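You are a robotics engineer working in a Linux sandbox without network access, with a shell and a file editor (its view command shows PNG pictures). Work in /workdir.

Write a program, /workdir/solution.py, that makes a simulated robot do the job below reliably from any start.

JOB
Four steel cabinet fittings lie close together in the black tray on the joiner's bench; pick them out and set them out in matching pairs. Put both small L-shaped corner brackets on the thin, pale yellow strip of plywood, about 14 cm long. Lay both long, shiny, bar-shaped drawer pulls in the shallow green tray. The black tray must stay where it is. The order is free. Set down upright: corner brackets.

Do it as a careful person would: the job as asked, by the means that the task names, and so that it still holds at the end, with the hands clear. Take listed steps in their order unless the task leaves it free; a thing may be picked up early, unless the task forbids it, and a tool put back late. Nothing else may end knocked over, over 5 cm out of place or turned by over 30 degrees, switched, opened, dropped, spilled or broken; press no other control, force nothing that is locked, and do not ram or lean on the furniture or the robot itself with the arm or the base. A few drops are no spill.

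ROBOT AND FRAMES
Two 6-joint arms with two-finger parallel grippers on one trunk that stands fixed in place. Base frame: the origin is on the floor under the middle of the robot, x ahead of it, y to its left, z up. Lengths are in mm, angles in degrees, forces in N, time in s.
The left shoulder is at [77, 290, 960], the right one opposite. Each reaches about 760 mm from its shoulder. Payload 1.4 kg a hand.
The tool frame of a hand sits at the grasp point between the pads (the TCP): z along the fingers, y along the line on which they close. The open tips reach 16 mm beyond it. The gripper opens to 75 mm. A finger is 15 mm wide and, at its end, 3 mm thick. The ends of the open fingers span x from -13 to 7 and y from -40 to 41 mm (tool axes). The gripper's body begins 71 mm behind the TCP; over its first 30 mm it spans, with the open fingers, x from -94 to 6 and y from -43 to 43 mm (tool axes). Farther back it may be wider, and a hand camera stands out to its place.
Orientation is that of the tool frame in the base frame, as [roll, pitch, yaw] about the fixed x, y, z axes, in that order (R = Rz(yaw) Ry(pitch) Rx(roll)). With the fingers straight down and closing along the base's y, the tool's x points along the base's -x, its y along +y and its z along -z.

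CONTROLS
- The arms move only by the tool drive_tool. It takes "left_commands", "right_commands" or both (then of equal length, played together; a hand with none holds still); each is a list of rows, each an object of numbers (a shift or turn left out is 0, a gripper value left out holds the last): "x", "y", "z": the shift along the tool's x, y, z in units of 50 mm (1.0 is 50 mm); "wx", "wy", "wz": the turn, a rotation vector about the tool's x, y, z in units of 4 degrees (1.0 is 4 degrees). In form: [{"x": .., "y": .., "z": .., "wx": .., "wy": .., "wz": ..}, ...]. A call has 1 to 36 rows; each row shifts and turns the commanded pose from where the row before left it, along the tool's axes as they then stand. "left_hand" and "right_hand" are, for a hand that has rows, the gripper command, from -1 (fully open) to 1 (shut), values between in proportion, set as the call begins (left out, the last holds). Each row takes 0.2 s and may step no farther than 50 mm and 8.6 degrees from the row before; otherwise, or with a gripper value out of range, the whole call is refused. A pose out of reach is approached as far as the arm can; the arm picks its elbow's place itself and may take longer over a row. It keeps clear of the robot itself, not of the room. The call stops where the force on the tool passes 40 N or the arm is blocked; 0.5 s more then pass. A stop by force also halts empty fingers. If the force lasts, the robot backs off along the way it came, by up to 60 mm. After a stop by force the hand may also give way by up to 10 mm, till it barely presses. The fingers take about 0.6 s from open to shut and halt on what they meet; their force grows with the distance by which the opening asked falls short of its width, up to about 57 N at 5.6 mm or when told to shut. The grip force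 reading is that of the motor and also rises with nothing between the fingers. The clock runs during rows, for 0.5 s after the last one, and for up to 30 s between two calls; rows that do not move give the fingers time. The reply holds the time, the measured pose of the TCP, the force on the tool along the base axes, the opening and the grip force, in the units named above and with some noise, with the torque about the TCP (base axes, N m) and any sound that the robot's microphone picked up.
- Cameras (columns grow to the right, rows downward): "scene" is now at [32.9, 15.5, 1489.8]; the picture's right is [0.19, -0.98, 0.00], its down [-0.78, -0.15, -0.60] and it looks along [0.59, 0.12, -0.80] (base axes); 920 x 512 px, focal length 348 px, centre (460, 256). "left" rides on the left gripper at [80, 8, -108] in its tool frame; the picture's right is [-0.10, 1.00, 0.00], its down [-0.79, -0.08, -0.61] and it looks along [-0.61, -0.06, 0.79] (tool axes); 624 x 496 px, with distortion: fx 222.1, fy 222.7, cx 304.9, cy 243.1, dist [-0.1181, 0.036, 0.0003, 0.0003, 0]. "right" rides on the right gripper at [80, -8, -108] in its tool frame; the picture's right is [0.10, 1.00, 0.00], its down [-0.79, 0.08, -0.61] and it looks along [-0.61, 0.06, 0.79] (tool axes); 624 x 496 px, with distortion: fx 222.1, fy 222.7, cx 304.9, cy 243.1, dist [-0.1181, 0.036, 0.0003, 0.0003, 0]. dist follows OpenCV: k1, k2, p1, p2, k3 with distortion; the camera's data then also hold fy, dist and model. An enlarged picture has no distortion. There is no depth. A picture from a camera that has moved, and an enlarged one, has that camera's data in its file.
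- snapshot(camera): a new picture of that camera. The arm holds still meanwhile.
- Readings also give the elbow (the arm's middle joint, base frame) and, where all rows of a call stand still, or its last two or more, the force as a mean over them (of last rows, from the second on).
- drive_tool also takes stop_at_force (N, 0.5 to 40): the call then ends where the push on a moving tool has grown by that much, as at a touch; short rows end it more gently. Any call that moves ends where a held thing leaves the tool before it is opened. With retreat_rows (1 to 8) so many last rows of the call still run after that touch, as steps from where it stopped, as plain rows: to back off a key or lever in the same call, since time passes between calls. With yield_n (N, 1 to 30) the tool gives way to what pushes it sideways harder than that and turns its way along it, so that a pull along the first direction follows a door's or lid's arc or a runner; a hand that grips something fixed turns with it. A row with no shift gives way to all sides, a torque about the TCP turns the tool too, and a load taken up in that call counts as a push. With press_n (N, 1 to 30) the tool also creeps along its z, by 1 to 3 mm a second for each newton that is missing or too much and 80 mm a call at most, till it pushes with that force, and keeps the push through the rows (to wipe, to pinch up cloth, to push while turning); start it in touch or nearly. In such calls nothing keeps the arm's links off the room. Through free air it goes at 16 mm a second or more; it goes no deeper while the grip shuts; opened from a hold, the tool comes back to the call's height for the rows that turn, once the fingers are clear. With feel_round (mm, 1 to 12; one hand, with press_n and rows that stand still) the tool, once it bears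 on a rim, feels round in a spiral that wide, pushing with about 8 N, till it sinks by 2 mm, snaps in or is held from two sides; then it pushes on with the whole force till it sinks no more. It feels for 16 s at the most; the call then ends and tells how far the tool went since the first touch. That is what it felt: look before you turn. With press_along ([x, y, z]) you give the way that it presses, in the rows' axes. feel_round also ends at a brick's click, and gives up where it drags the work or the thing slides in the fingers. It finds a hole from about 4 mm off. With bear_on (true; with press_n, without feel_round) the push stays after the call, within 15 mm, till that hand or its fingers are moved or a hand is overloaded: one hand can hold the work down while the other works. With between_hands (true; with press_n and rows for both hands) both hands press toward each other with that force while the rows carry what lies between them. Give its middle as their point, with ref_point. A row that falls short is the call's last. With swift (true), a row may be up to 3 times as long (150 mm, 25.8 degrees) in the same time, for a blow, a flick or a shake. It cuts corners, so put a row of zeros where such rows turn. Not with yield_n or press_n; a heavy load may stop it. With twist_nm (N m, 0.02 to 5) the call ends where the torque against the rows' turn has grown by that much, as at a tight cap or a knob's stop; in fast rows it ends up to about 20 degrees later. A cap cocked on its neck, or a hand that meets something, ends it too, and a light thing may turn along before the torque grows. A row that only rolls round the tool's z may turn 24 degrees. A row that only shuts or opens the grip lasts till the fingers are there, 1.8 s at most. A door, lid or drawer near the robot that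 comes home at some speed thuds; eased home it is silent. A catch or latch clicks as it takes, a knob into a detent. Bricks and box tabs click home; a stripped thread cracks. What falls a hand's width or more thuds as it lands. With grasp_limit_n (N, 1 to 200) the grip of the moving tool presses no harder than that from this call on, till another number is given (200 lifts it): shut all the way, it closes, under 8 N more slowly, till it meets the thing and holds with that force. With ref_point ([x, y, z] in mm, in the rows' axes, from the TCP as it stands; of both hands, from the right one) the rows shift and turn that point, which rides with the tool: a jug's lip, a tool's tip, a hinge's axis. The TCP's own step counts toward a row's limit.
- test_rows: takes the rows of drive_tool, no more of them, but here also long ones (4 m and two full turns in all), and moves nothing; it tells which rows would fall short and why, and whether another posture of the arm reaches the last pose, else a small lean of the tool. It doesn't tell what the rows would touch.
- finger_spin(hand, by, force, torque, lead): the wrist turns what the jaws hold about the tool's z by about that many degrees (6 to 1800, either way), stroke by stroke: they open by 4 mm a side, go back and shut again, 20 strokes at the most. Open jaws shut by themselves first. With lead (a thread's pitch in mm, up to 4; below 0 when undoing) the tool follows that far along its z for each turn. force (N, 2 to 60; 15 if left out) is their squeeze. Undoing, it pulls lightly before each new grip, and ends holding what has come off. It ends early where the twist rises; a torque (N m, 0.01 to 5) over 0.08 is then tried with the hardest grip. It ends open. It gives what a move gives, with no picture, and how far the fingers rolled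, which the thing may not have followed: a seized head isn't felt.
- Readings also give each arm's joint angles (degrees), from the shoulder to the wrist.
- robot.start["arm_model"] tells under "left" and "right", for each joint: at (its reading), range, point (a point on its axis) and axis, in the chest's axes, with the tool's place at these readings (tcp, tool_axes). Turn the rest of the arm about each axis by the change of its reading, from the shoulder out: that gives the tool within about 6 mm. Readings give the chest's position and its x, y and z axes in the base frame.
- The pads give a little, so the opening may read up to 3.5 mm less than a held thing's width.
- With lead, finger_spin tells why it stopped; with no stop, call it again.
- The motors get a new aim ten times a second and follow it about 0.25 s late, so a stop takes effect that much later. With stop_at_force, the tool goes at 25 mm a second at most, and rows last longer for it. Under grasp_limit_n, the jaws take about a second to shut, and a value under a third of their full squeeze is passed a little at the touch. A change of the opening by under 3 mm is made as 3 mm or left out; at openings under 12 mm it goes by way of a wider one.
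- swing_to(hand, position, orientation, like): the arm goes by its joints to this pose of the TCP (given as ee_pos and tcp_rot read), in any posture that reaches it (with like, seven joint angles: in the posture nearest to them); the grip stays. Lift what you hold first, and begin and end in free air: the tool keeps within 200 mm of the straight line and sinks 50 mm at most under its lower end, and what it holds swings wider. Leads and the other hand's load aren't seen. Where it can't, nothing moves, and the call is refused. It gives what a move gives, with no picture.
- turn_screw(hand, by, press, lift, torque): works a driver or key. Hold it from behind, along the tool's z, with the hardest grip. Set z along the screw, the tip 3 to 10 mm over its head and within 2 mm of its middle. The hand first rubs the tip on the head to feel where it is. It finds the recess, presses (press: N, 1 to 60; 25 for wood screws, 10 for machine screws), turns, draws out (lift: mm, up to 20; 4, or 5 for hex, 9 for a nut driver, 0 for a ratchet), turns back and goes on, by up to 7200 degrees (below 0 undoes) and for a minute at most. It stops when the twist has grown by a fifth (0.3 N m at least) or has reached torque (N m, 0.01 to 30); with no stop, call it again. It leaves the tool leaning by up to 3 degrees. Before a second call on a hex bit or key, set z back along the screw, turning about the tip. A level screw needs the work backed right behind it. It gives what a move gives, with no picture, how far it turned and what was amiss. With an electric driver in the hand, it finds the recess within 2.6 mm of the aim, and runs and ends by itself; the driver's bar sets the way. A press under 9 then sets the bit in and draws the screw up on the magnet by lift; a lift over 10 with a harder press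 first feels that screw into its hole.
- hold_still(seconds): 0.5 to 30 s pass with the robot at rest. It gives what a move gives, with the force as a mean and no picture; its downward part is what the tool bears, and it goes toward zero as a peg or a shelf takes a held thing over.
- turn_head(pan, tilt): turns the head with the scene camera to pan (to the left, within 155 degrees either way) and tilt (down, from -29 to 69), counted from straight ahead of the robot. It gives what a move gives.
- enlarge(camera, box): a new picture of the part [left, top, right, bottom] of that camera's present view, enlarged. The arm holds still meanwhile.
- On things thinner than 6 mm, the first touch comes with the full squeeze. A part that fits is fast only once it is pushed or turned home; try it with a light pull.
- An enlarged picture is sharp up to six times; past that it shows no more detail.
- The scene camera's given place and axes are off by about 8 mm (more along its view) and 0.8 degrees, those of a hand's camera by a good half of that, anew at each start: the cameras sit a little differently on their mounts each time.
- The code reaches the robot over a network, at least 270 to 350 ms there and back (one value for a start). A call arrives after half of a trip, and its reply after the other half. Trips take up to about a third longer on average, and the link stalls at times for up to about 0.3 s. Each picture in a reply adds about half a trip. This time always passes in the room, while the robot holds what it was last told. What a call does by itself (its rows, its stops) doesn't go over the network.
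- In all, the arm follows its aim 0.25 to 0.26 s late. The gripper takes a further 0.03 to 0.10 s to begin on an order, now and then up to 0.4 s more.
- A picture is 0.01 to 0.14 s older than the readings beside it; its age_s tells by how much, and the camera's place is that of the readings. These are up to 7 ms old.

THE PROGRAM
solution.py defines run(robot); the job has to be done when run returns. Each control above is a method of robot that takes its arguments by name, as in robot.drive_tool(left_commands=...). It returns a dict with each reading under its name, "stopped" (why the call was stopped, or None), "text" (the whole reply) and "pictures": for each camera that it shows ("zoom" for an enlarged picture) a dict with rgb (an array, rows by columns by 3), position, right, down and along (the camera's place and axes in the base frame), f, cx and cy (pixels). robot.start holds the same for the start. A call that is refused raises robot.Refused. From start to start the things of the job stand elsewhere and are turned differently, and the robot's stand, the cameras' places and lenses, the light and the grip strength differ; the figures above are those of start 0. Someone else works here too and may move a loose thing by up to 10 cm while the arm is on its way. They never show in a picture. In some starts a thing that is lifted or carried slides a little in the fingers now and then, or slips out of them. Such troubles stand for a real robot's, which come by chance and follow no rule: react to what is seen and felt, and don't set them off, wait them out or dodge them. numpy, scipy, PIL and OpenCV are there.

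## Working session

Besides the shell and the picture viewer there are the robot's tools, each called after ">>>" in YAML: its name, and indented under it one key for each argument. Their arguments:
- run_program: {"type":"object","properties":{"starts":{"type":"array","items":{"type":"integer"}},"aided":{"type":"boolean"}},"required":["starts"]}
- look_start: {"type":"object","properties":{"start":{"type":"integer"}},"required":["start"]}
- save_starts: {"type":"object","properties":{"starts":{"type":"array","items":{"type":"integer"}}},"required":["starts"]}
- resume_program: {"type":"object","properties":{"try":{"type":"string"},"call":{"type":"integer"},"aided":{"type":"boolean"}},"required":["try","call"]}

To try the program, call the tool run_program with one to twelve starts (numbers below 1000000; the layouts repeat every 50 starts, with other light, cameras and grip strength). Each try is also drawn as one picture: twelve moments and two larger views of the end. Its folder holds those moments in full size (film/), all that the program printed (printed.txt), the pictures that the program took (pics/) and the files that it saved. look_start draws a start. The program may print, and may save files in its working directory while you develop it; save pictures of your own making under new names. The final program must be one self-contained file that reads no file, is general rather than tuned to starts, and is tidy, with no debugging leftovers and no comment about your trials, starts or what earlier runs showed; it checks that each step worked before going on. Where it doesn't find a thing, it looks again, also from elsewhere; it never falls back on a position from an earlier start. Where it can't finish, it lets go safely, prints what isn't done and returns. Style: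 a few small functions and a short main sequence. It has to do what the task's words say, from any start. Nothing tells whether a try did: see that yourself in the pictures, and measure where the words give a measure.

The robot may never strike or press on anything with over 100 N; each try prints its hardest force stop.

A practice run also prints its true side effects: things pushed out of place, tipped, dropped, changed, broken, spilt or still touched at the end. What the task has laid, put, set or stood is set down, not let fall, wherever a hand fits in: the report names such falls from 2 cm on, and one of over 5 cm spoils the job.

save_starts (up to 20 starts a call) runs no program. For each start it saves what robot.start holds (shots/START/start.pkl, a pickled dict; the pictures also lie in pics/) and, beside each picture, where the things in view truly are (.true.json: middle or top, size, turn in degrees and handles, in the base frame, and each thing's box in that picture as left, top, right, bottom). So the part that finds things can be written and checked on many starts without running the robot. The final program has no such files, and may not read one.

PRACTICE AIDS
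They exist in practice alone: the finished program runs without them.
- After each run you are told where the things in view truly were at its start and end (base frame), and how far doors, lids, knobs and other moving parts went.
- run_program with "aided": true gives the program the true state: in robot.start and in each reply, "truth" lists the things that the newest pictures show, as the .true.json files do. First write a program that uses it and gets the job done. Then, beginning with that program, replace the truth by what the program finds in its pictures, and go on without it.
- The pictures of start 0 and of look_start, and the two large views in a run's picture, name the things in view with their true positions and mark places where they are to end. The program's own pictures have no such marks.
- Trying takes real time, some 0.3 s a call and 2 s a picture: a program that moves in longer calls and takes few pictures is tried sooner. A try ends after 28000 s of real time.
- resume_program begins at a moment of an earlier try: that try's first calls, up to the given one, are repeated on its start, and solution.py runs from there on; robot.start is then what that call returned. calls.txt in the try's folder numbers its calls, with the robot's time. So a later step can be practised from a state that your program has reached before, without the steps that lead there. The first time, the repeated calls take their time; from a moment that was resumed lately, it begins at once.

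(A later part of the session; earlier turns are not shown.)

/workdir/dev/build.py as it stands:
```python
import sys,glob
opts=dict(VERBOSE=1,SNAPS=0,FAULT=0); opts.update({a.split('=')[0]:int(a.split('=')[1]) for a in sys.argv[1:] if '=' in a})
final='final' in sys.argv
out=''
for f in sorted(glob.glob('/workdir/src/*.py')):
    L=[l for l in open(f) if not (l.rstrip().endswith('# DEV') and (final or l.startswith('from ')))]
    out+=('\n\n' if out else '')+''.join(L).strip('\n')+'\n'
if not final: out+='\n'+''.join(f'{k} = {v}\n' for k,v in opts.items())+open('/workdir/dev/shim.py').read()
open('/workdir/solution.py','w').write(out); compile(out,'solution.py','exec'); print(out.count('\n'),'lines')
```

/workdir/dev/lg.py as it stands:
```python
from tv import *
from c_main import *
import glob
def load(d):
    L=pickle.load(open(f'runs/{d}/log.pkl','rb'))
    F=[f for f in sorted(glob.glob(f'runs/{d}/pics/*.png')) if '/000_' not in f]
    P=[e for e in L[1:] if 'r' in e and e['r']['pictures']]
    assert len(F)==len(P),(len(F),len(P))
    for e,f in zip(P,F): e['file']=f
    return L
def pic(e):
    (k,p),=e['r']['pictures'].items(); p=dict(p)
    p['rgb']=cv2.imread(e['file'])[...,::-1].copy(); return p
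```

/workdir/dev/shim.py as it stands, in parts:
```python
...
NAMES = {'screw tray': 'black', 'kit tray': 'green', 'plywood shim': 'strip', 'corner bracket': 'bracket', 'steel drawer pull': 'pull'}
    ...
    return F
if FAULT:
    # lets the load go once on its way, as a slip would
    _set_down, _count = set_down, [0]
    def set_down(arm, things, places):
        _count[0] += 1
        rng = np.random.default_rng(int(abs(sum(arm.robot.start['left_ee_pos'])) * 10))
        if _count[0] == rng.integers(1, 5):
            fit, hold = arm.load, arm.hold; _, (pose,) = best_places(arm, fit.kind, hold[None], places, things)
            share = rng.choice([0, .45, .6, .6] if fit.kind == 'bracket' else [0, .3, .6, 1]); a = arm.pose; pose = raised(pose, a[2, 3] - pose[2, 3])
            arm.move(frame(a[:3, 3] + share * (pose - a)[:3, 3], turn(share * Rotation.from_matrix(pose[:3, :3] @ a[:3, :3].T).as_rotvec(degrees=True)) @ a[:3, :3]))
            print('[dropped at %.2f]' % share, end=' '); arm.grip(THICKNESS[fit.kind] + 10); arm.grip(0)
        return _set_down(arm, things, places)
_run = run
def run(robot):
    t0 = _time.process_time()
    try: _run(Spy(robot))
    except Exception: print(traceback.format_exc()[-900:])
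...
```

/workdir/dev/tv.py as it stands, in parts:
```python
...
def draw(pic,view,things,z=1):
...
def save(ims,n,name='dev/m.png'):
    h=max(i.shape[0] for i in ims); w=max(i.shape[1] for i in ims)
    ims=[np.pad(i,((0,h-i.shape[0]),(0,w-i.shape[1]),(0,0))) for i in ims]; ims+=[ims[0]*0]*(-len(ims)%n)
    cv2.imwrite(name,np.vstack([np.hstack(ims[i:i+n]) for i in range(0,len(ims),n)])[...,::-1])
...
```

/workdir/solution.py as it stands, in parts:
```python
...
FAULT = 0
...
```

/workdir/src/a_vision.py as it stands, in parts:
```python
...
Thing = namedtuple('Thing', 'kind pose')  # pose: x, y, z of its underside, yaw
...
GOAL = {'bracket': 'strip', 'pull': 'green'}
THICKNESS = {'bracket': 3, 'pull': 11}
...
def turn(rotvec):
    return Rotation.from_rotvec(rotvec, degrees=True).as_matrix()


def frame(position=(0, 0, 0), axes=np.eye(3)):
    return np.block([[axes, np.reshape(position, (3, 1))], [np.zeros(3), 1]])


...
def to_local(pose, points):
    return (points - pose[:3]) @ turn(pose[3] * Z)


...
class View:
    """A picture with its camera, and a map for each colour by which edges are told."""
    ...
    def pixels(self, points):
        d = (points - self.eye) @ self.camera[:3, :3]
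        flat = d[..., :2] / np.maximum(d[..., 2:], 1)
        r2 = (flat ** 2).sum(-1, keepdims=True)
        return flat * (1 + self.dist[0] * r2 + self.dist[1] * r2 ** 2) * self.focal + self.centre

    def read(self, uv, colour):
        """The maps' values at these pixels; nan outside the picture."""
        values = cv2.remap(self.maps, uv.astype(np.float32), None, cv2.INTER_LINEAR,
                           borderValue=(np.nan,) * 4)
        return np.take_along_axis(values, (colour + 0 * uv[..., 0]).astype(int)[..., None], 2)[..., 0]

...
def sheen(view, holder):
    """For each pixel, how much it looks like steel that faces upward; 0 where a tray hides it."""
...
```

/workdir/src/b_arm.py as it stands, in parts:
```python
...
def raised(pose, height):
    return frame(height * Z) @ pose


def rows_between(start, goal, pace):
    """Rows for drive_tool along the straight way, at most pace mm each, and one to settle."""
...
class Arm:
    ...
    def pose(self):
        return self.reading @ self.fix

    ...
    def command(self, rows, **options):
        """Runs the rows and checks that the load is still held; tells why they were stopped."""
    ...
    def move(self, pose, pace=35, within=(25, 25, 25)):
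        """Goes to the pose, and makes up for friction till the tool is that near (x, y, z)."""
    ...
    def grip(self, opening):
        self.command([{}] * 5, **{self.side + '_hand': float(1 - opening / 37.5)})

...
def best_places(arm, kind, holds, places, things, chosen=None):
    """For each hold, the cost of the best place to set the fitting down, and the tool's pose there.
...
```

```bash
cd /workdir && python3 - <<'E'
import sys; sys.path.insert(0,'dev')
from lg import *
L=load('013_start778820')
for e in L:
    if e['call']=='drive_tool' and e['r']['stopped']: print(e['n'],e['r']['stopped']); print(e['r']['text'][:900])
E
python3 dev/tr.py 013_start778820 30 48 tt | sed 's/gre[^ ]* //; s/pul[^ ]* *//g' | cut -c1-230
```

```text
36 stopped in row 9 (left hand): the held thing left the tool; the commanded pose is now the measured one
time: 78.2
left_ee_pos: [518.9, -52.5, 927.3]
left_tcp_rot: [172.4, 50.5, 119.1]
left_contact_force: [0.8, -0.7, -0.5]
left_wrist_torque: [-0.02, -0.02, -0.04]
left_grip_width: 0.0
left_grasp_force: 40.0
left_joint angles: [35.2, 36.6, 0.0, 80.5, 13.1, 77.7, -16.4]
left_elbow: [204.8, 198.0, 1171.8]
right_ee_pos: [299.9, -399.4, 998.2]
right_tcp_rot: [179.9, 0.4, -179.9]
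right_contact_force: [-0.6, 0.3, -0.7]
right_wrist_torque: [-0.03, 0.02, 0.0]
right_grip_width: 75.0
right_grasp_force: 0.1
right_joint angles: [-19.4, 6.0, 0.0, 94.0, 79.6, 89.7, -19.6]
right_elbow: [105.1, -316.1, 1223.1]
left joints allow a turn about the tool's z of: [100.0, -130.0]
chest position: [0.1, -0.2, 960.0]
chest axes: [[1.0, 0.0, 0.0], [0.0, 1.0, 0.0], [0.0, 0.0, 1.0]]
head pan, tilt: [0.0, 54.0]
stopped in row 9 (left hand): the held thing left the tool; the commanded pose is now the measured one
30 l  67.2 2 cmd [ 2.1 -1.2  6.6] at [488.8, 55.6, 843.5] F [-5.4, 0.5, -0.4] w 23.2    bra446,57,824/0/0 bra506,57,824/0/0 str526,-136,804/61/0 bla490,90,822/0/0 
    down [-1.5 -0.4  1.2]
31 l  69.3 5 cmd [0. 0. 0.] at [489.2, 55.2, 843.7] F [-5.5, 1.0, 0.1] w 2.1 {'left_hand': 1.0}   bra446,57,824/0/0 bra505,57,824/-1/0 str526,-136,804/61/0 bla490,90,822/0/0 
    shut [-1.  -0.8  1.4]
32 l  70.6 2 cmd [ 3.1 -1.7 10. ] at [490.6, 54.6, 847.6] F [-2.1, 1.1, -1.7] w 2.1    bra446,57,824/0/0 bra506,56,828/-1/0 str526,-136,804/61/0 bla490,90,822/0/0 
33 l  71.9 2 cmd [-1.4  0.6  4.8] at [489.9, 55.2, 848.1] F [0.8, -1.0, -1.6] w 2.1    bra446,57,824/0/0 bra505,57,828/-1/0 str526,-136,804/61/0 bla490,90,822/0/0 
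34 l  73.5 4 cmd [-0.6 -0.  18.8] at [487.9, 56.2, 864.5] F [-0.8, -1.2, -2.5] w 2.1    bra446,57,824/0/0 bra503,57,844/-1/0 str526,-136,804/61/0 bla490,90,822/0/0 
35 l  75.3 5 cmd [ 1.3 -1.  37.2] at [489.9, 55.4, 901.3] F [0.9, -0.4, -3.4] w 2.1    bra446,57,824/0/0 bra505,57,881/-1/0 str526,-136,804/61/0 bla490,90,822/0/0 
    lifted [-0.3 -0.6 59. ]
36 l  78.2 14 cmd [  71.  -158.    21.5] at [518.9, -52.5, 927.3] F [0.8, -0.7, -0.5] w 0.0  stopped in row 9 (left hand): the held thing left the tool;   bra446,57,824/0/0 bra513,-48,820/-146/90 str526,-136,804/61/0 bla490,90,822
37 l  79.7 3 cmd [-14.4  17.8  49.1] at [504.9, -36.9, 969.1] F [1.9, -2.3, -0.8] w 0.0    bra446,57,824/0/0 bra513,-48,820/-146/90 str526,-136,804/61/0 bla490,90,822/0/0 
38 l  83.5 15 cmd [-302.5  268.9  217.3] at [299.9, 403.4, 1001.4] F [-2.5, -1.5, -1.2] w 0.0    bra446,57,824/0/0 bra513,-48,820/-146/90 str526,-136,804/61/0 bla490,90,822/0/0 
40 050_scene.png bra446,57,824/0/0 bra513,-48,820/-146/90 str526,-136,804/61/0 bla490,90,822/0/0 
41 /051_zoom.png bra446,57,824/0/0 bra513,-48,820/-146/90 str526,-136,804/61/0 bla490,90,822/0/0 
42 /052_zoom.png bra446,57,824/0/0 bra513,-48,820/-146/90 str526,-136,804/61/0 bla490,90,822/0/0 
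43 /053_zoom.png bra446,57,824/0/0 bra513,-48,820/-146/90 str526,-136,804/61/0 bla490,90,822/0/0 
44 /054_zoom.png bra446,57,824/0/0 bra513,-48,820/-146/90 str526,-136,804/61/0 bla490,90,822/0/0 
45 /056_zoom.png bra446,57,824/0/0 bra513,-48,820/-146/90 str526,-136,804/61/0 bla490,90,822/0/0 
46 l 114.1 12 cmd [ 171.2 -322.8   -6.5] at [467.7, 81.9, 957.4] F [-4.8, 4.4, -1.9] w 0.0    bra446,57,824/0/0 bra513,-48,820/-146/90 str526,-136,804/61/0 bla490,90,822/0/0 
47 l 115.5 3 cmd [ 14.4  -0.5 -53.7] at [483.0, 77.3, 905.6] F [-0.7, -0.9, 1.8] w 0.0    bra446,57,824/0/0 bra513,-48,820/-146/90 str526,-136,804/61/0 bla490,90,822/0/0 
48 /061_left.png bra446,57,824/0/0 bra513,-48,820/-146/90 str526,-136,804/61/0 bla490,90,822/0/0 
   look [ 7.7  3.7 -1.1] [-0.9  0.3  2.3] [0.82 0.7  0.95 0.89 0.91 0.86 0.55]
```

```bash
cd /workdir && python3 - <<'E'
import sys; sys.path.insert(0,'dev')
from lg import *
L=load('013_start778820')
print([t for t in L[40]['r'].get('truth',[]) if 'bracket' in t['name']])
for e in L:
    if e['call']=='survey': print([(k,p.round(0).tolist()) for k,p in e['things'] if k=='bracket'])
for e in L:
    if 'r' in e and e['n']==45: print([t for t in e['r']['truth'] if 'bracket' in t['name']])
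fs=[e for e in L if 'file' in e and e['call']=='enlarge' and e['n']>40]
for e in fs[:14]: print(e['n'],e['file'],e['kw'])
print([(e['n'],e['r'][s+'_grip_width']) for e in L if e['call']=='drive_tool' for s in('left','right') if e['kw'].get(s+'_hand')==1])
E
python3 dev/tr.py 013_start778820 90 108 tt | sed 's/gre[^ ]* //; s/pul[^ ]* *//g; s/str[^ ]* //; s/bla[^ ]* //' | cut -c1-230
```

```text
[{'name': 'corner bracket', 'centre': [446.0, 57.0, 824.0], 'size': [40.0, 32.0, 40.0], 'yaw': 0.0, 'tilt': 0, 'foot_top_z': [804.0, 844.0]}, {'name': 'corner bracket', 'centre': [506.0, 56.0, 828.0], 'size': [40.0, 32.0, 40.0], 'yaw': -1.0, 'tilt': 0, 'foot_top_z': [808.0, 848.0]}]
[('bracket', [495.0, 63.0, 804.0, 271.0]), ('bracket', [435.0, 61.0, 804.0, 271.0])]
[('bracket', [437.0, 58.0, 804.0, 271.0]), ('bracket', [507.0, -29.0, 800.0, 215.0])]
[('bracket', [437.0, 59.0, 804.0, 270.0]), ('bracket', [507.0, -29.0, 800.0, 215.0])]
[('bracket', [437.0, 62.0, 804.0, 270.0]), ('bracket', [508.0, -26.0, 800.0, 216.0])]
[('bracket', [530.0, -144.0, 808.0, 155.0]), ('bracket', [506.0, -26.0, 800.0, 215.0])]
[('bracket', [529.0, -142.0, 808.0, 155.0]), ('bracket', [505.0, -24.0, 800.0, 214.0])]
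[('bracket', [529.0, -146.0, 808.0, 155.0]), ('bracket', [505.0, -27.0, 800.0, 214.0])]
[('bracket', [529.0, -146.0, 808.0, 155.0]), ('bracket', [506.0, -28.0, 800.0, 213.0])]
[('bracket', [529.0, -144.0, 808.0, 155.0]), ('bracket', [505.0, -26.0, 800.0, 215.0])]
[('bracket', [529.0, -144.0, 808.0, 155.0]), ('bracket', [505.0, -25.0, 800.0, 214.0])]
[('bracket', [528.0, -146.0, 808.0, 155.0]), ('bracket', [504.0, -28.0, 800.0, 215.0])]
[('bracket', [530.0, -144.0, 808.0, 155.0]), ('bracket', [506.0, -26.0, 800.0, 215.0])]
[{'name': 'corner bracket', 'centre': [446.0, 57.0, 824.0], 'size': [40.0, 32.0, 40.0], 'yaw': 0.0, 'tilt': 0, 'foot_top_z': [804.0, 844.0]}, {'name': 'corner bracket', 'centre': [513.0, -48.0, 820.0], 'size': [40.0, 32.0, 40.0], 'yaw': -146.0, 'tilt': 90, 'foot_top_z': [800.0, 840.0]}]
41 runs/013_start778820/pics/051_zoom.png {'camera': 'scene', 'box': [175, 93, 634, 408]}
42 runs/013_start778820/pics/052_zoom.png {'camera': 'scene', 'box': [208, 199, 333, 316]}
43 runs/013_start778820/pics/053_zoom.png {'camera': 'scene', 'box': [405, 160, 522, 263]}
44 runs/013_start778820/pics/054_zoom.png {'camera': 'scene', 'box': [290, 189, 405, 302]}
45 runs/013_start778820/pics/056_zoom.png {'camera': 'scene', 'box': [232, 136, 561, 382]}
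82 runs/013_start778820/pics/102_zoom.png {'camera': 'scene', 'box': [175, 93, 634, 408]}
83 runs/013_start778820/pics/103_zoom.png {'camera': 'scene', 'box': [208, 199, 333, 316]}
84 runs/013_start778820/pics/104_zoom.png {'camera': 'scene', 'box': [405, 160, 522, 263]}
85 runs/013_start778820/pics/105_zoom.png {'camera': 'scene', 'box': [289, 189, 404, 302]}
86 runs/013_start778820/pics/106_zoom.png {'camera': 'scene', 'box': [231, 136, 560, 382]}
110 runs/013_start778820/pics/134_zoom.png {'camera': 'scene', 'box': [280, 164, 759, 486]}
111 runs/013_start778820/pics/135_zoom.png {'camera': 'scene', 'box': [332, 231, 458, 339]}
112 runs/013_start778820/pics/136_zoom.png {'camera': 'scene', 'box': [528, 247, 644, 360]}
113 runs/013_start778820/pics/137_zoom.png {'camera': 'scene', 'box': [401, 242, 521, 353]}
[(31, 2.1), (59, 10.1), (100, 0.0), (128, 2.1), (172, 10.1), (212, 0.0), (238, 0.0), (263, 0.0), (288, 0.0), (313, 0.0), (339, 0.0), (365, 0.0)]
90 r 208.2 5 cmd [0. 0. 0.] at [503.0, -33.3, 903.4] F [1.5, 1.1, 1.4] w 30.6 {'right_hand': 0.17}   bra446,57,824/0/0 bra513,-48,820/-146/90 
91 r 209.6 3 cmd [ -6.6   9.1 -22.5] at [495.7, -27.5, 868.4] F [5.7, 2.6, -1.4] w 30.6    bra446,57,824/0/0 bra513,-48,820/-146/90 
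92 r 210.9 2 cmd [ 0.4  2.3 12.4] at [498.0, -23.8, 886.0] F [4.7, 2.5, 0.2] w 30.6    bra446,57,824/0/0 bra513,-48,820/-146/90 
93 115_right.png bra446,57,824/0/0 bra513,-48,820/-146/90 
   look [ 0.6  0.7 -1.8] [-0.3  0.1 -0. ] [0.68 0.72 0.87 0.45 0.53 0.5  0.34]
94 r 215.8 3 cmd [ -2.1  -1.8 -11.5] at [494.6, -25.0, 873.8] F [4.6, 2.1, -0.4] w 30.6    bra446,57,824/0/0 bra513,-48,820/-146/90 
95 r 217.4 4 cmd [  1.6  -0.4 -16. ] at [498.4, -22.9, 869.0] F [-3.5, -2.6, 1.0] w 30.6 {'stop_at_force': 18}   bra446,57,824/0/0 bra513,-48,820/-146/90 
96 r 219.1 4 cmd [ -2.7  -2.8 -15.8] at [494.8, -25.2, 851.5] F [-4.0, -2.6, 0.2] w 30.6 {'stop_at_force': 18}   bra446,57,824/0/0 bra513,-48,820/-146/90 
97 r 220.6 3 cmd [  1.1  -0.3 -10.1] at [496.6, -24.8, 844.8] F [-0.1, 1.3, 1.8] w 30.6 {'stop_at_force': 18}   bra446,57,824/0/0 bra513,-48,820/-146/90 
98 r 221.8 2 cmd [-0.  -0.  -4.4] at [496.0, -24.9, 838.7] F [0.4, -0.2, 0.8] w 30.6 {'stop_at_force': 18}   bra446,57,824/0/0 bra513,-48,820/-146/90 
99 r 223.0 2 cmd [2.1 1.3 6.9] at [496.0, -24.5, 839.1] F [-0.3, 0.9, 0.6] w 30.6    bra446,57,824/0/0 bra513,-48,820/-146/90 
    down [ 0.1  1.1 -2.4]
100 r 225.1 5 cmd [0. 0. 0.] at [496.1, -24.6, 839.0] F [-1.8, -1.1, -1.2] w 0.0 {'right_hand': 1.0}   bra446,57,824/0/0 bra513,-48,820/-146/90 
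    shut [ 0.2  1.  -2.5]
101 r 227.1 5 cmd [0. 0. 0.] at [496.1, -24.6, 839.1] F [-1.9, -0.1, -1.1] w 31.0 {'right_hand': 0.17}   bra446,57,824/0/0 bra513,-48,820/-146/90 
102 r 228.4 2 cmd [ 3.2  1.9 10.4] at [496.6, -24.1, 839.9] F [-3.5, -1.8, -1.7] w 31.0    bra446,57,824/0/0 bra513,-48,820/-146/90 
103 r 229.6 2 cmd [-0.5 -0.5  7.3] at [495.7, -25.3, 844.6] F [0.6, 1.8, -1.7] w 31.0    bra446,57,824/0/0 bra513,-48,820/-146/90 
104 r 231.3 4 cmd [ 0.4  0.7 16.1] at [496.6, -24.7, 861.2] F [-0.5, -0.2, -2.0] w 31.0    bra446,57,824/0/0 bra513,-48,820/-146/90 
105 r 233.1 5 cmd [-0.5  0.1 31.8] at [496.8, -24.2, 892.9] F [0.6, -1.0, -1.9] w 31.0    bra446,57,824/0/0 bra513,-48,820/-146/90 
106 r 234.6 3 cmd [-11.3  -8.7  56.5] at [484.2, -33.5, 952.3] F [-0.4, -0.5, -1.9] w 31.0    bra446,57,824/0/0 bra513,-48,820/-146/90 
107 r 238.0 13 cmd [-253.  -288.8  133.1] at [300.0, -398.1, 1000.7] F [-2.0, 0.2, -3.4] w 31.0    bra446,57,824/0/0 bra513,-48,820/-146/90 
```

```bash
cd /workdir && python3 - <<'E'
import cv2, numpy as np
a=cv2.imread('runs/013_start778820/pics/056_zoom.png'); b=cv2.imread('runs/013_start778820/pics/115_right.png')
print(a.shape,b.shape)
h,w=a.shape[:2]
a=cv2.resize(a[int(h*.15):int(h*.6),int(w*.3):int(w*.9)],None,fx=1.6,fy=1.6,interpolation=cv2.INTER_CUBIC)
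b=cv2.resize(b[100:330,180:440],None,fx=2.4,fy=2.4,interpolation=cv2.INTER_CUBIC)
H=max(a.shape[0],b.shape[0]); P=lambda i:cv2.copyMakeBorder(i,0,H-i.shape[0],0,0,0)
cv2.imwrite('dev/m.png',np.hstack([P(a),P(b)]))
E
```

```text
(512, 920, 3) (496, 624, 3)
```

View /workdir/dev/m.png

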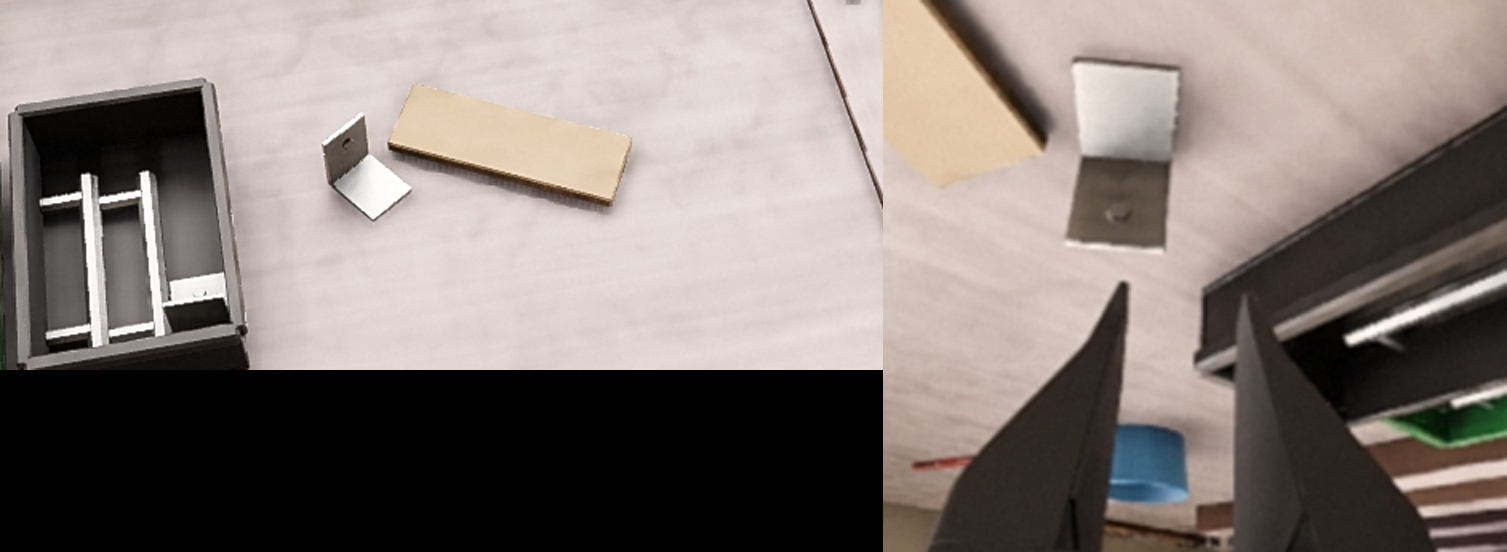

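```bash
cd /workdir && cat > dev/slide.py <<'E'
from lg import *
import os
# the held thing's middle in the tool frame (as read), along each carry
for d in sorted(glob.glob('runs/'+sys.argv[1])):
    L=load(os.path.basename(d)); out=[]; cur=None
    for e in L:
        if e['call']=='note' and e['tag']=='shut': cur=dict(side=e['side'],P=[])
        elif e['call']=='note' and e['tag']=='placed' and cur:
            P=np.array(cur['P']); 
            if len(P)>3:
                st=np.abs(np.diff(P,axis=0)); k=np.linalg.norm(st[:,:3],axis=1).argmax()
                out.append('%s jump %.1f tilt %d..%d'%(cur['name'][:3],np.linalg.norm(st[k,:3]),P[:-2,3].min(),P[:-2,3].max()))
            cur=None
        elif cur and e['call']=='drive_tool' and e['r'].get('truth'):
            r=e['r']; s=cur['side']; p=np.array(r[s+'_ee_pos']); R=Rotation.from_euler('xyz',r[s+'_tcp_rot'],degrees=True).as_matrix()
            T=[t for t in r['truth'] if NAMES.get(t['name']) in GOAL and (NAMES[t['name']]=='pull')==(r[s+'_grip_width']>6)]
            if not T: continue
            t=min(T,key=lambda t:np.linalg.norm(t['centre']-p+[0,0,20])); cur['name']=NAMES[t['name']]
            cur['P'].append([*((t['centre']-p)@R),t['tilt']])
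    print(os.path.basename(d),' | '.join(out))
E
python3 dev/slide.py '013*'
```

```text
013_start268853 pul jump 3.5 tilt 1..2 | bra jump 3.5 tilt 1..3 | pul jump 2.8 tilt 2..3 | bra jump 2.7 tilt 0..2
013_start376951 pul jump 2.7 tilt 0..1 | bra jump 2.3 tilt 0..2 | bra jump 2.0 tilt 0..7 | pul jump 1.7 tilt 0..1
013_start654159 bra jump 7.8 tilt 0..5 | pul jump 6.3 tilt 0..2 | pul jump 3.9 tilt 1..2 | bra jump 7.5 tilt 0..16
013_start684704 bra jump 4.1 tilt 0..1 | pul jump 8.1 tilt 0..4 | bra jump 4.3 tilt 0..1 | pul jump 4.2 tilt 0..2
013_start724985 bra jump 5.2 tilt 1..4 | pul jump 1.9 tilt 1..2 | bra jump 5.6 tilt 0..2 | pul jump 2.3 tilt 1..2
013_start733439 bra jump 3.4 tilt 0..5 | pul jump 2.9 tilt 0..2 | bra jump 3.5 tilt 0..2 | pul jump 1.6 tilt 0..1
013_start776839 bra jump 3.8 tilt 0..2 | pul jump 2.1 tilt 1..2 | bra jump 2.5 tilt 1..2 | pul jump 1.6 tilt 0..1
013_start778820 pul jump 4.1 tilt 0..1 | bra jump 6.2 tilt 1..11 | pul jump 3.1 tilt 0..2
013_start834820 bra jump 7.1 tilt 0..12 | pul jump 2.2 tilt 0..2 | bra jump 7.6 tilt 1..4 | pul jump 2.2 tilt 0..2
013_start883388 bra jump 2.8 tilt 1..9 | pul jump 6.8 tilt 1..4 | bra jump 2.5 tilt 0..2 | pul jump 4.0 tilt 0..2
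013_start968127 bra jump 3.2 tilt 0..4 | pul jump 4.6 tilt 0..2 | bra jump 3.0 tilt 0..3 | pul jump 3.1 tilt 0..2
013_start989230 pul jump 1.7 tilt 0..1 | bra jump 11.7 tilt 0..5 | bra jump 5.0 tilt 0..1 | pul jump 1.9 tilt 0..1
```

```bash
cd /workdir && cat dev/sv.py; cat runs/012_start570031/printed.txt; python3 - <<'E'
import sys; sys.path.insert(0,'dev')
from lg import *
L=load('012_start570031')
for e in L:
    if e['call']=='close' and e['found']: print(e['holder'][0],[(k,p.round(0).tolist(),round(a)) for (k,p),a in e['found']])
    if e['call']=='survey': print('--')
print([e['file'] for e in L if e['call']=='enlarge'][-5:])
E
```

```text
# shows the close views of given surveys with what was found: RUN:survey:holder
from lg import *
ims=[]
for a in sys.argv[1:]:
    d,k,j=a.split(':'); L=load(d); C=[i for i,e in enumerate(L) if e['call']=='close']; i=C[int(k)*3+int(j)]; e=L[i]
    p=pic(L[i-1]); v=View(p); v.camera=e['camera']; h=Thing(*e['holder']); F=[Thing(*f) for f,_ in e['found']]
    print(a,'holder',h.pose.round(1),[(f[0],to_local(h.pose,f[1][:3])[:2].round(1).tolist(),round((f[1][3]-h.pose[3])%360),round(s)) for f,s in e['found']])
    ev=((sheen(v,h)+1)*100).astype(np.uint8); uv=v.pixels(h.pose[:3]+[0,0,20]).astype(int); x0=max(uv[0]-250,0)
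    ims+=[cv2.resize(x[:,x0:x0+500],None,fx=.7,fy=.7) for x in (draw(p,v,F+[h]),np.dstack([ev]*3))]
save(ims,4)
l pull 4; l bracket 4; l pull 4; l bracket 4; [dropped at 0.60] Setback: the bracket has slipped out.
l bracket 4; Setback: there is no way to take and place the bracket.
l bracket 4; Setback: there is no way to take and place the bracket.
done
cpu 110 s
black [('pull', [581.0, 96.0, 804.0, 1.0], 1142), ('pull', [585.0, 130.0, 804.0, 1.0], 1156), ('bracket', [588.0, 74.0, 804.0, 272.0], 376), ('bracket', [528.0, 72.0, 804.0, 272.0], 372)]
--
green [('pull', [589.0, 250.0, 804.0, 2.0], 1272)]
black [('pull', [581.0, 95.0, 804.0, 1.0], 1127), ('bracket', [529.0, 71.0, 804.0, 271.0], 365), ('bracket', [589.0, 71.0, 804.0, 271.0], 364)]
--
green [('pull', [588.0, 251.0, 804.0, 2.0], 1272)]
strip [('bracket', [503.0, -48.0, 808.0, 333.0], 1511)]
black [('pull', [580.0, 97.0, 804.0, -0.0], 1127), ('bracket', [588.0, 72.0, 804.0, 271.0], 354)]
--
green [('pull', [589.0, 251.0, 804.0, 2.0], 1272), ('pull', [594.0, 210.0, 804.0, 2.0], 1222)]
strip [('bracket', [503.0, -47.0, 808.0, 333.0], 1510)]
black [('bracket', [590.0, 72.0, 804.0, 271.0], 367)]
--
green [('pull', [590.0, 255.0, 804.0, 2.0], 1267), ('pull', [595.0, 213.0, 804.0, 2.0], 1226)]
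strip [('bracket', [503.0, -43.0, 808.0, 333.0], 1475), ('bracket', [515.0, -50.0, 808.0, 247.0], 373)]
--
green [('pull', [597.0, 204.0, 804.0, 2.0], 1207), ('pull', [592.0, 246.0, 804.0, 2.0], 1244)]
strip [('bracket', [508.0, -52.0, 808.0, 333.0], 1555), ('bracket', [521.0, -60.0, 808.0, 244.0], 384)]
--
green [('pull', [589.0, 251.0, 804.0, 2.0], 1265), ('pull', [593.0, 209.0, 804.0, 2.0], 1228)]
strip [('bracket', [503.0, -48.0, 808.0, 333.0], 1523), ('bracket', [514.0, -57.0, 808.0, 248.0], 357)]
--
['runs/012_start570031/pics/208_zoom.png', 'runs/012_start570031/pics/211_zoom.png', 'runs/012_start570031/pics/212_zoom.png', 'runs/012_start570031/pics/213_zoom.png', 'runs/012_start570031/pics/214_zoom.png']
```

```bash
cd /workdir && cat > dev/sv.py <<'E'
# shows the close views of given surveys with what was found: RUN:survey:holder
from lg import *
ims=[]
for a in sys.argv[1:]:
    d,k,j=a.split(':'); L=load(d); S=[i for i,e in enumerate(L) if e['call']=='survey']; k=int(k)
    i=[i for i in range(S[k-1] if k else 0,S[k]) if L[i]['call']=='close' and L[i]['holder'][0]==j][-1]; e=L[i]
    p=pic(L[i-1]); v=View(p); v.camera=e['camera']; h=Thing(*e['holder']); F=[Thing(*f) for f,_ in e['found']]
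    print(a,'holder',h.pose.round(1),[(f[0],to_local(h.pose,f[1][:3])[:2].round(1).tolist(),round((f[1][3]-h.pose[3])%360),round(s)) for f,s in e['found']])
    ev=((sheen(v,h)+1)*100).astype(np.uint8); uv=v.pixels(h.pose[:3]+[0,0,20]).astype(int); x0=max(uv[0]-250,0)
    ims+=[cv2.resize(x[:,x0:x0+500],None,fx=.7,fy=.7) for x in (draw(p,v,F+[h]),np.dstack([ev]*3))]
save(ims,4)
E
python3 dev/sv.py 012_start570031:4:strip 013_start778820:4:strip
```

```text
012_start570031:4:strip holder [495.7 -55.2 800.   62.9] [('bracket', [13.9, -1.5], 270, 1475), ('bracket', [13.2, -15.1], 184, 373)]
013_start778820:4:strip holder [ 535.7 -130.5  800.    61.2] [('bracket', [-14.4, -1.7], 94, 1720)]
```

View /workdir/dev/m.png

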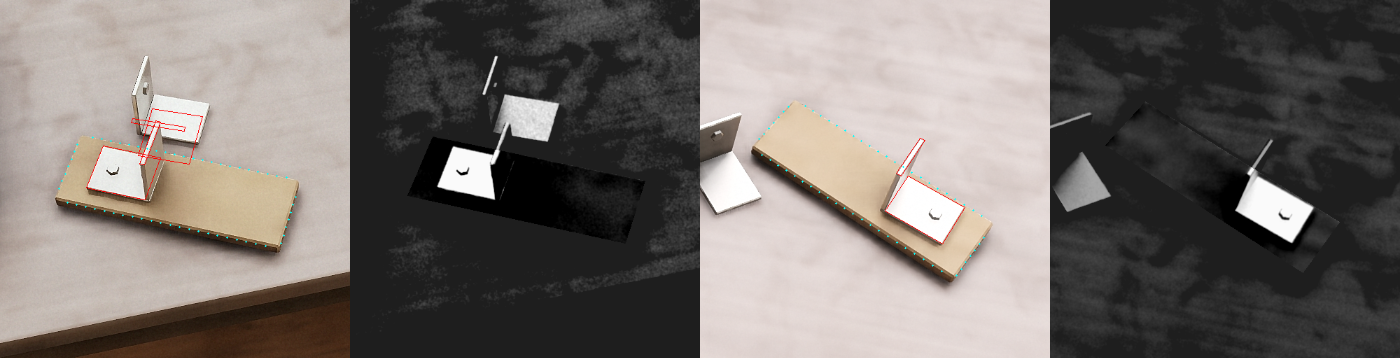

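```bash
cd /workdir && python3 - <<'E'
p='dev/shim.py'; s=open(p).read()
a=s.index('if FAULT:'); b=s.index('_run = run')
s=s[:a]+'''if FAULT:
    # opens the fingers once in mid-carry, to test the recovery. FAULT 1: any, 2: a bracket, 3: a pull
    _set_down, _count = set_down, Counter()
    def set_down(arm, things, places):
        fit, hold = arm.load, arm.hold; _count[fit.kind] += 1
        rng = np.random.default_rng(int(abs(sum(arm.robot.start['left_ee_pos'])) * 10))
        kind = {1: rng.choice(['bracket', 'pull']), 2: 'bracket', 3: 'pull'}[FAULT]
        if fit.kind == kind and _count[kind] == rng.integers(1, 3):
            _, (pose,) = best_places(arm, fit.kind, hold[None], places, things)
            share = rng.uniform(.2, 1); a = arm.pose; pose = raised(pose, a[2, 3] + 5 - pose[2, 3])
            mid = frame(a[:3, 3] + share * (pose - a)[:3, 3], turn(share * Rotation.from_matrix(pose[:3, :3] @ a[:3, :3].T).as_rotvec(degrees=True)) @ a[:3, :3])
            arm.move(mid, 25); print('[dropped at %.2f]' % share, end=' ')
            try: arm.command(rows_between(mid, raised(mid, 0) @ frame(mid[:3, :3].T @ (pose - a)[:3, 3] * 45 / np.linalg.norm((pose - a)[:3, 3])), 25), **{arm.side + '_hand': float(1 - (THICKNESS[kind] + 10) / 37.5)})
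            finally: arm.grip(0)
        return _set_down(arm, things, places)
'''+s[b:]
open(p,'w').write(s)
E
python3 dev/build.py VERBOSE=1 FAULT=1
```

```text
971 lines
```

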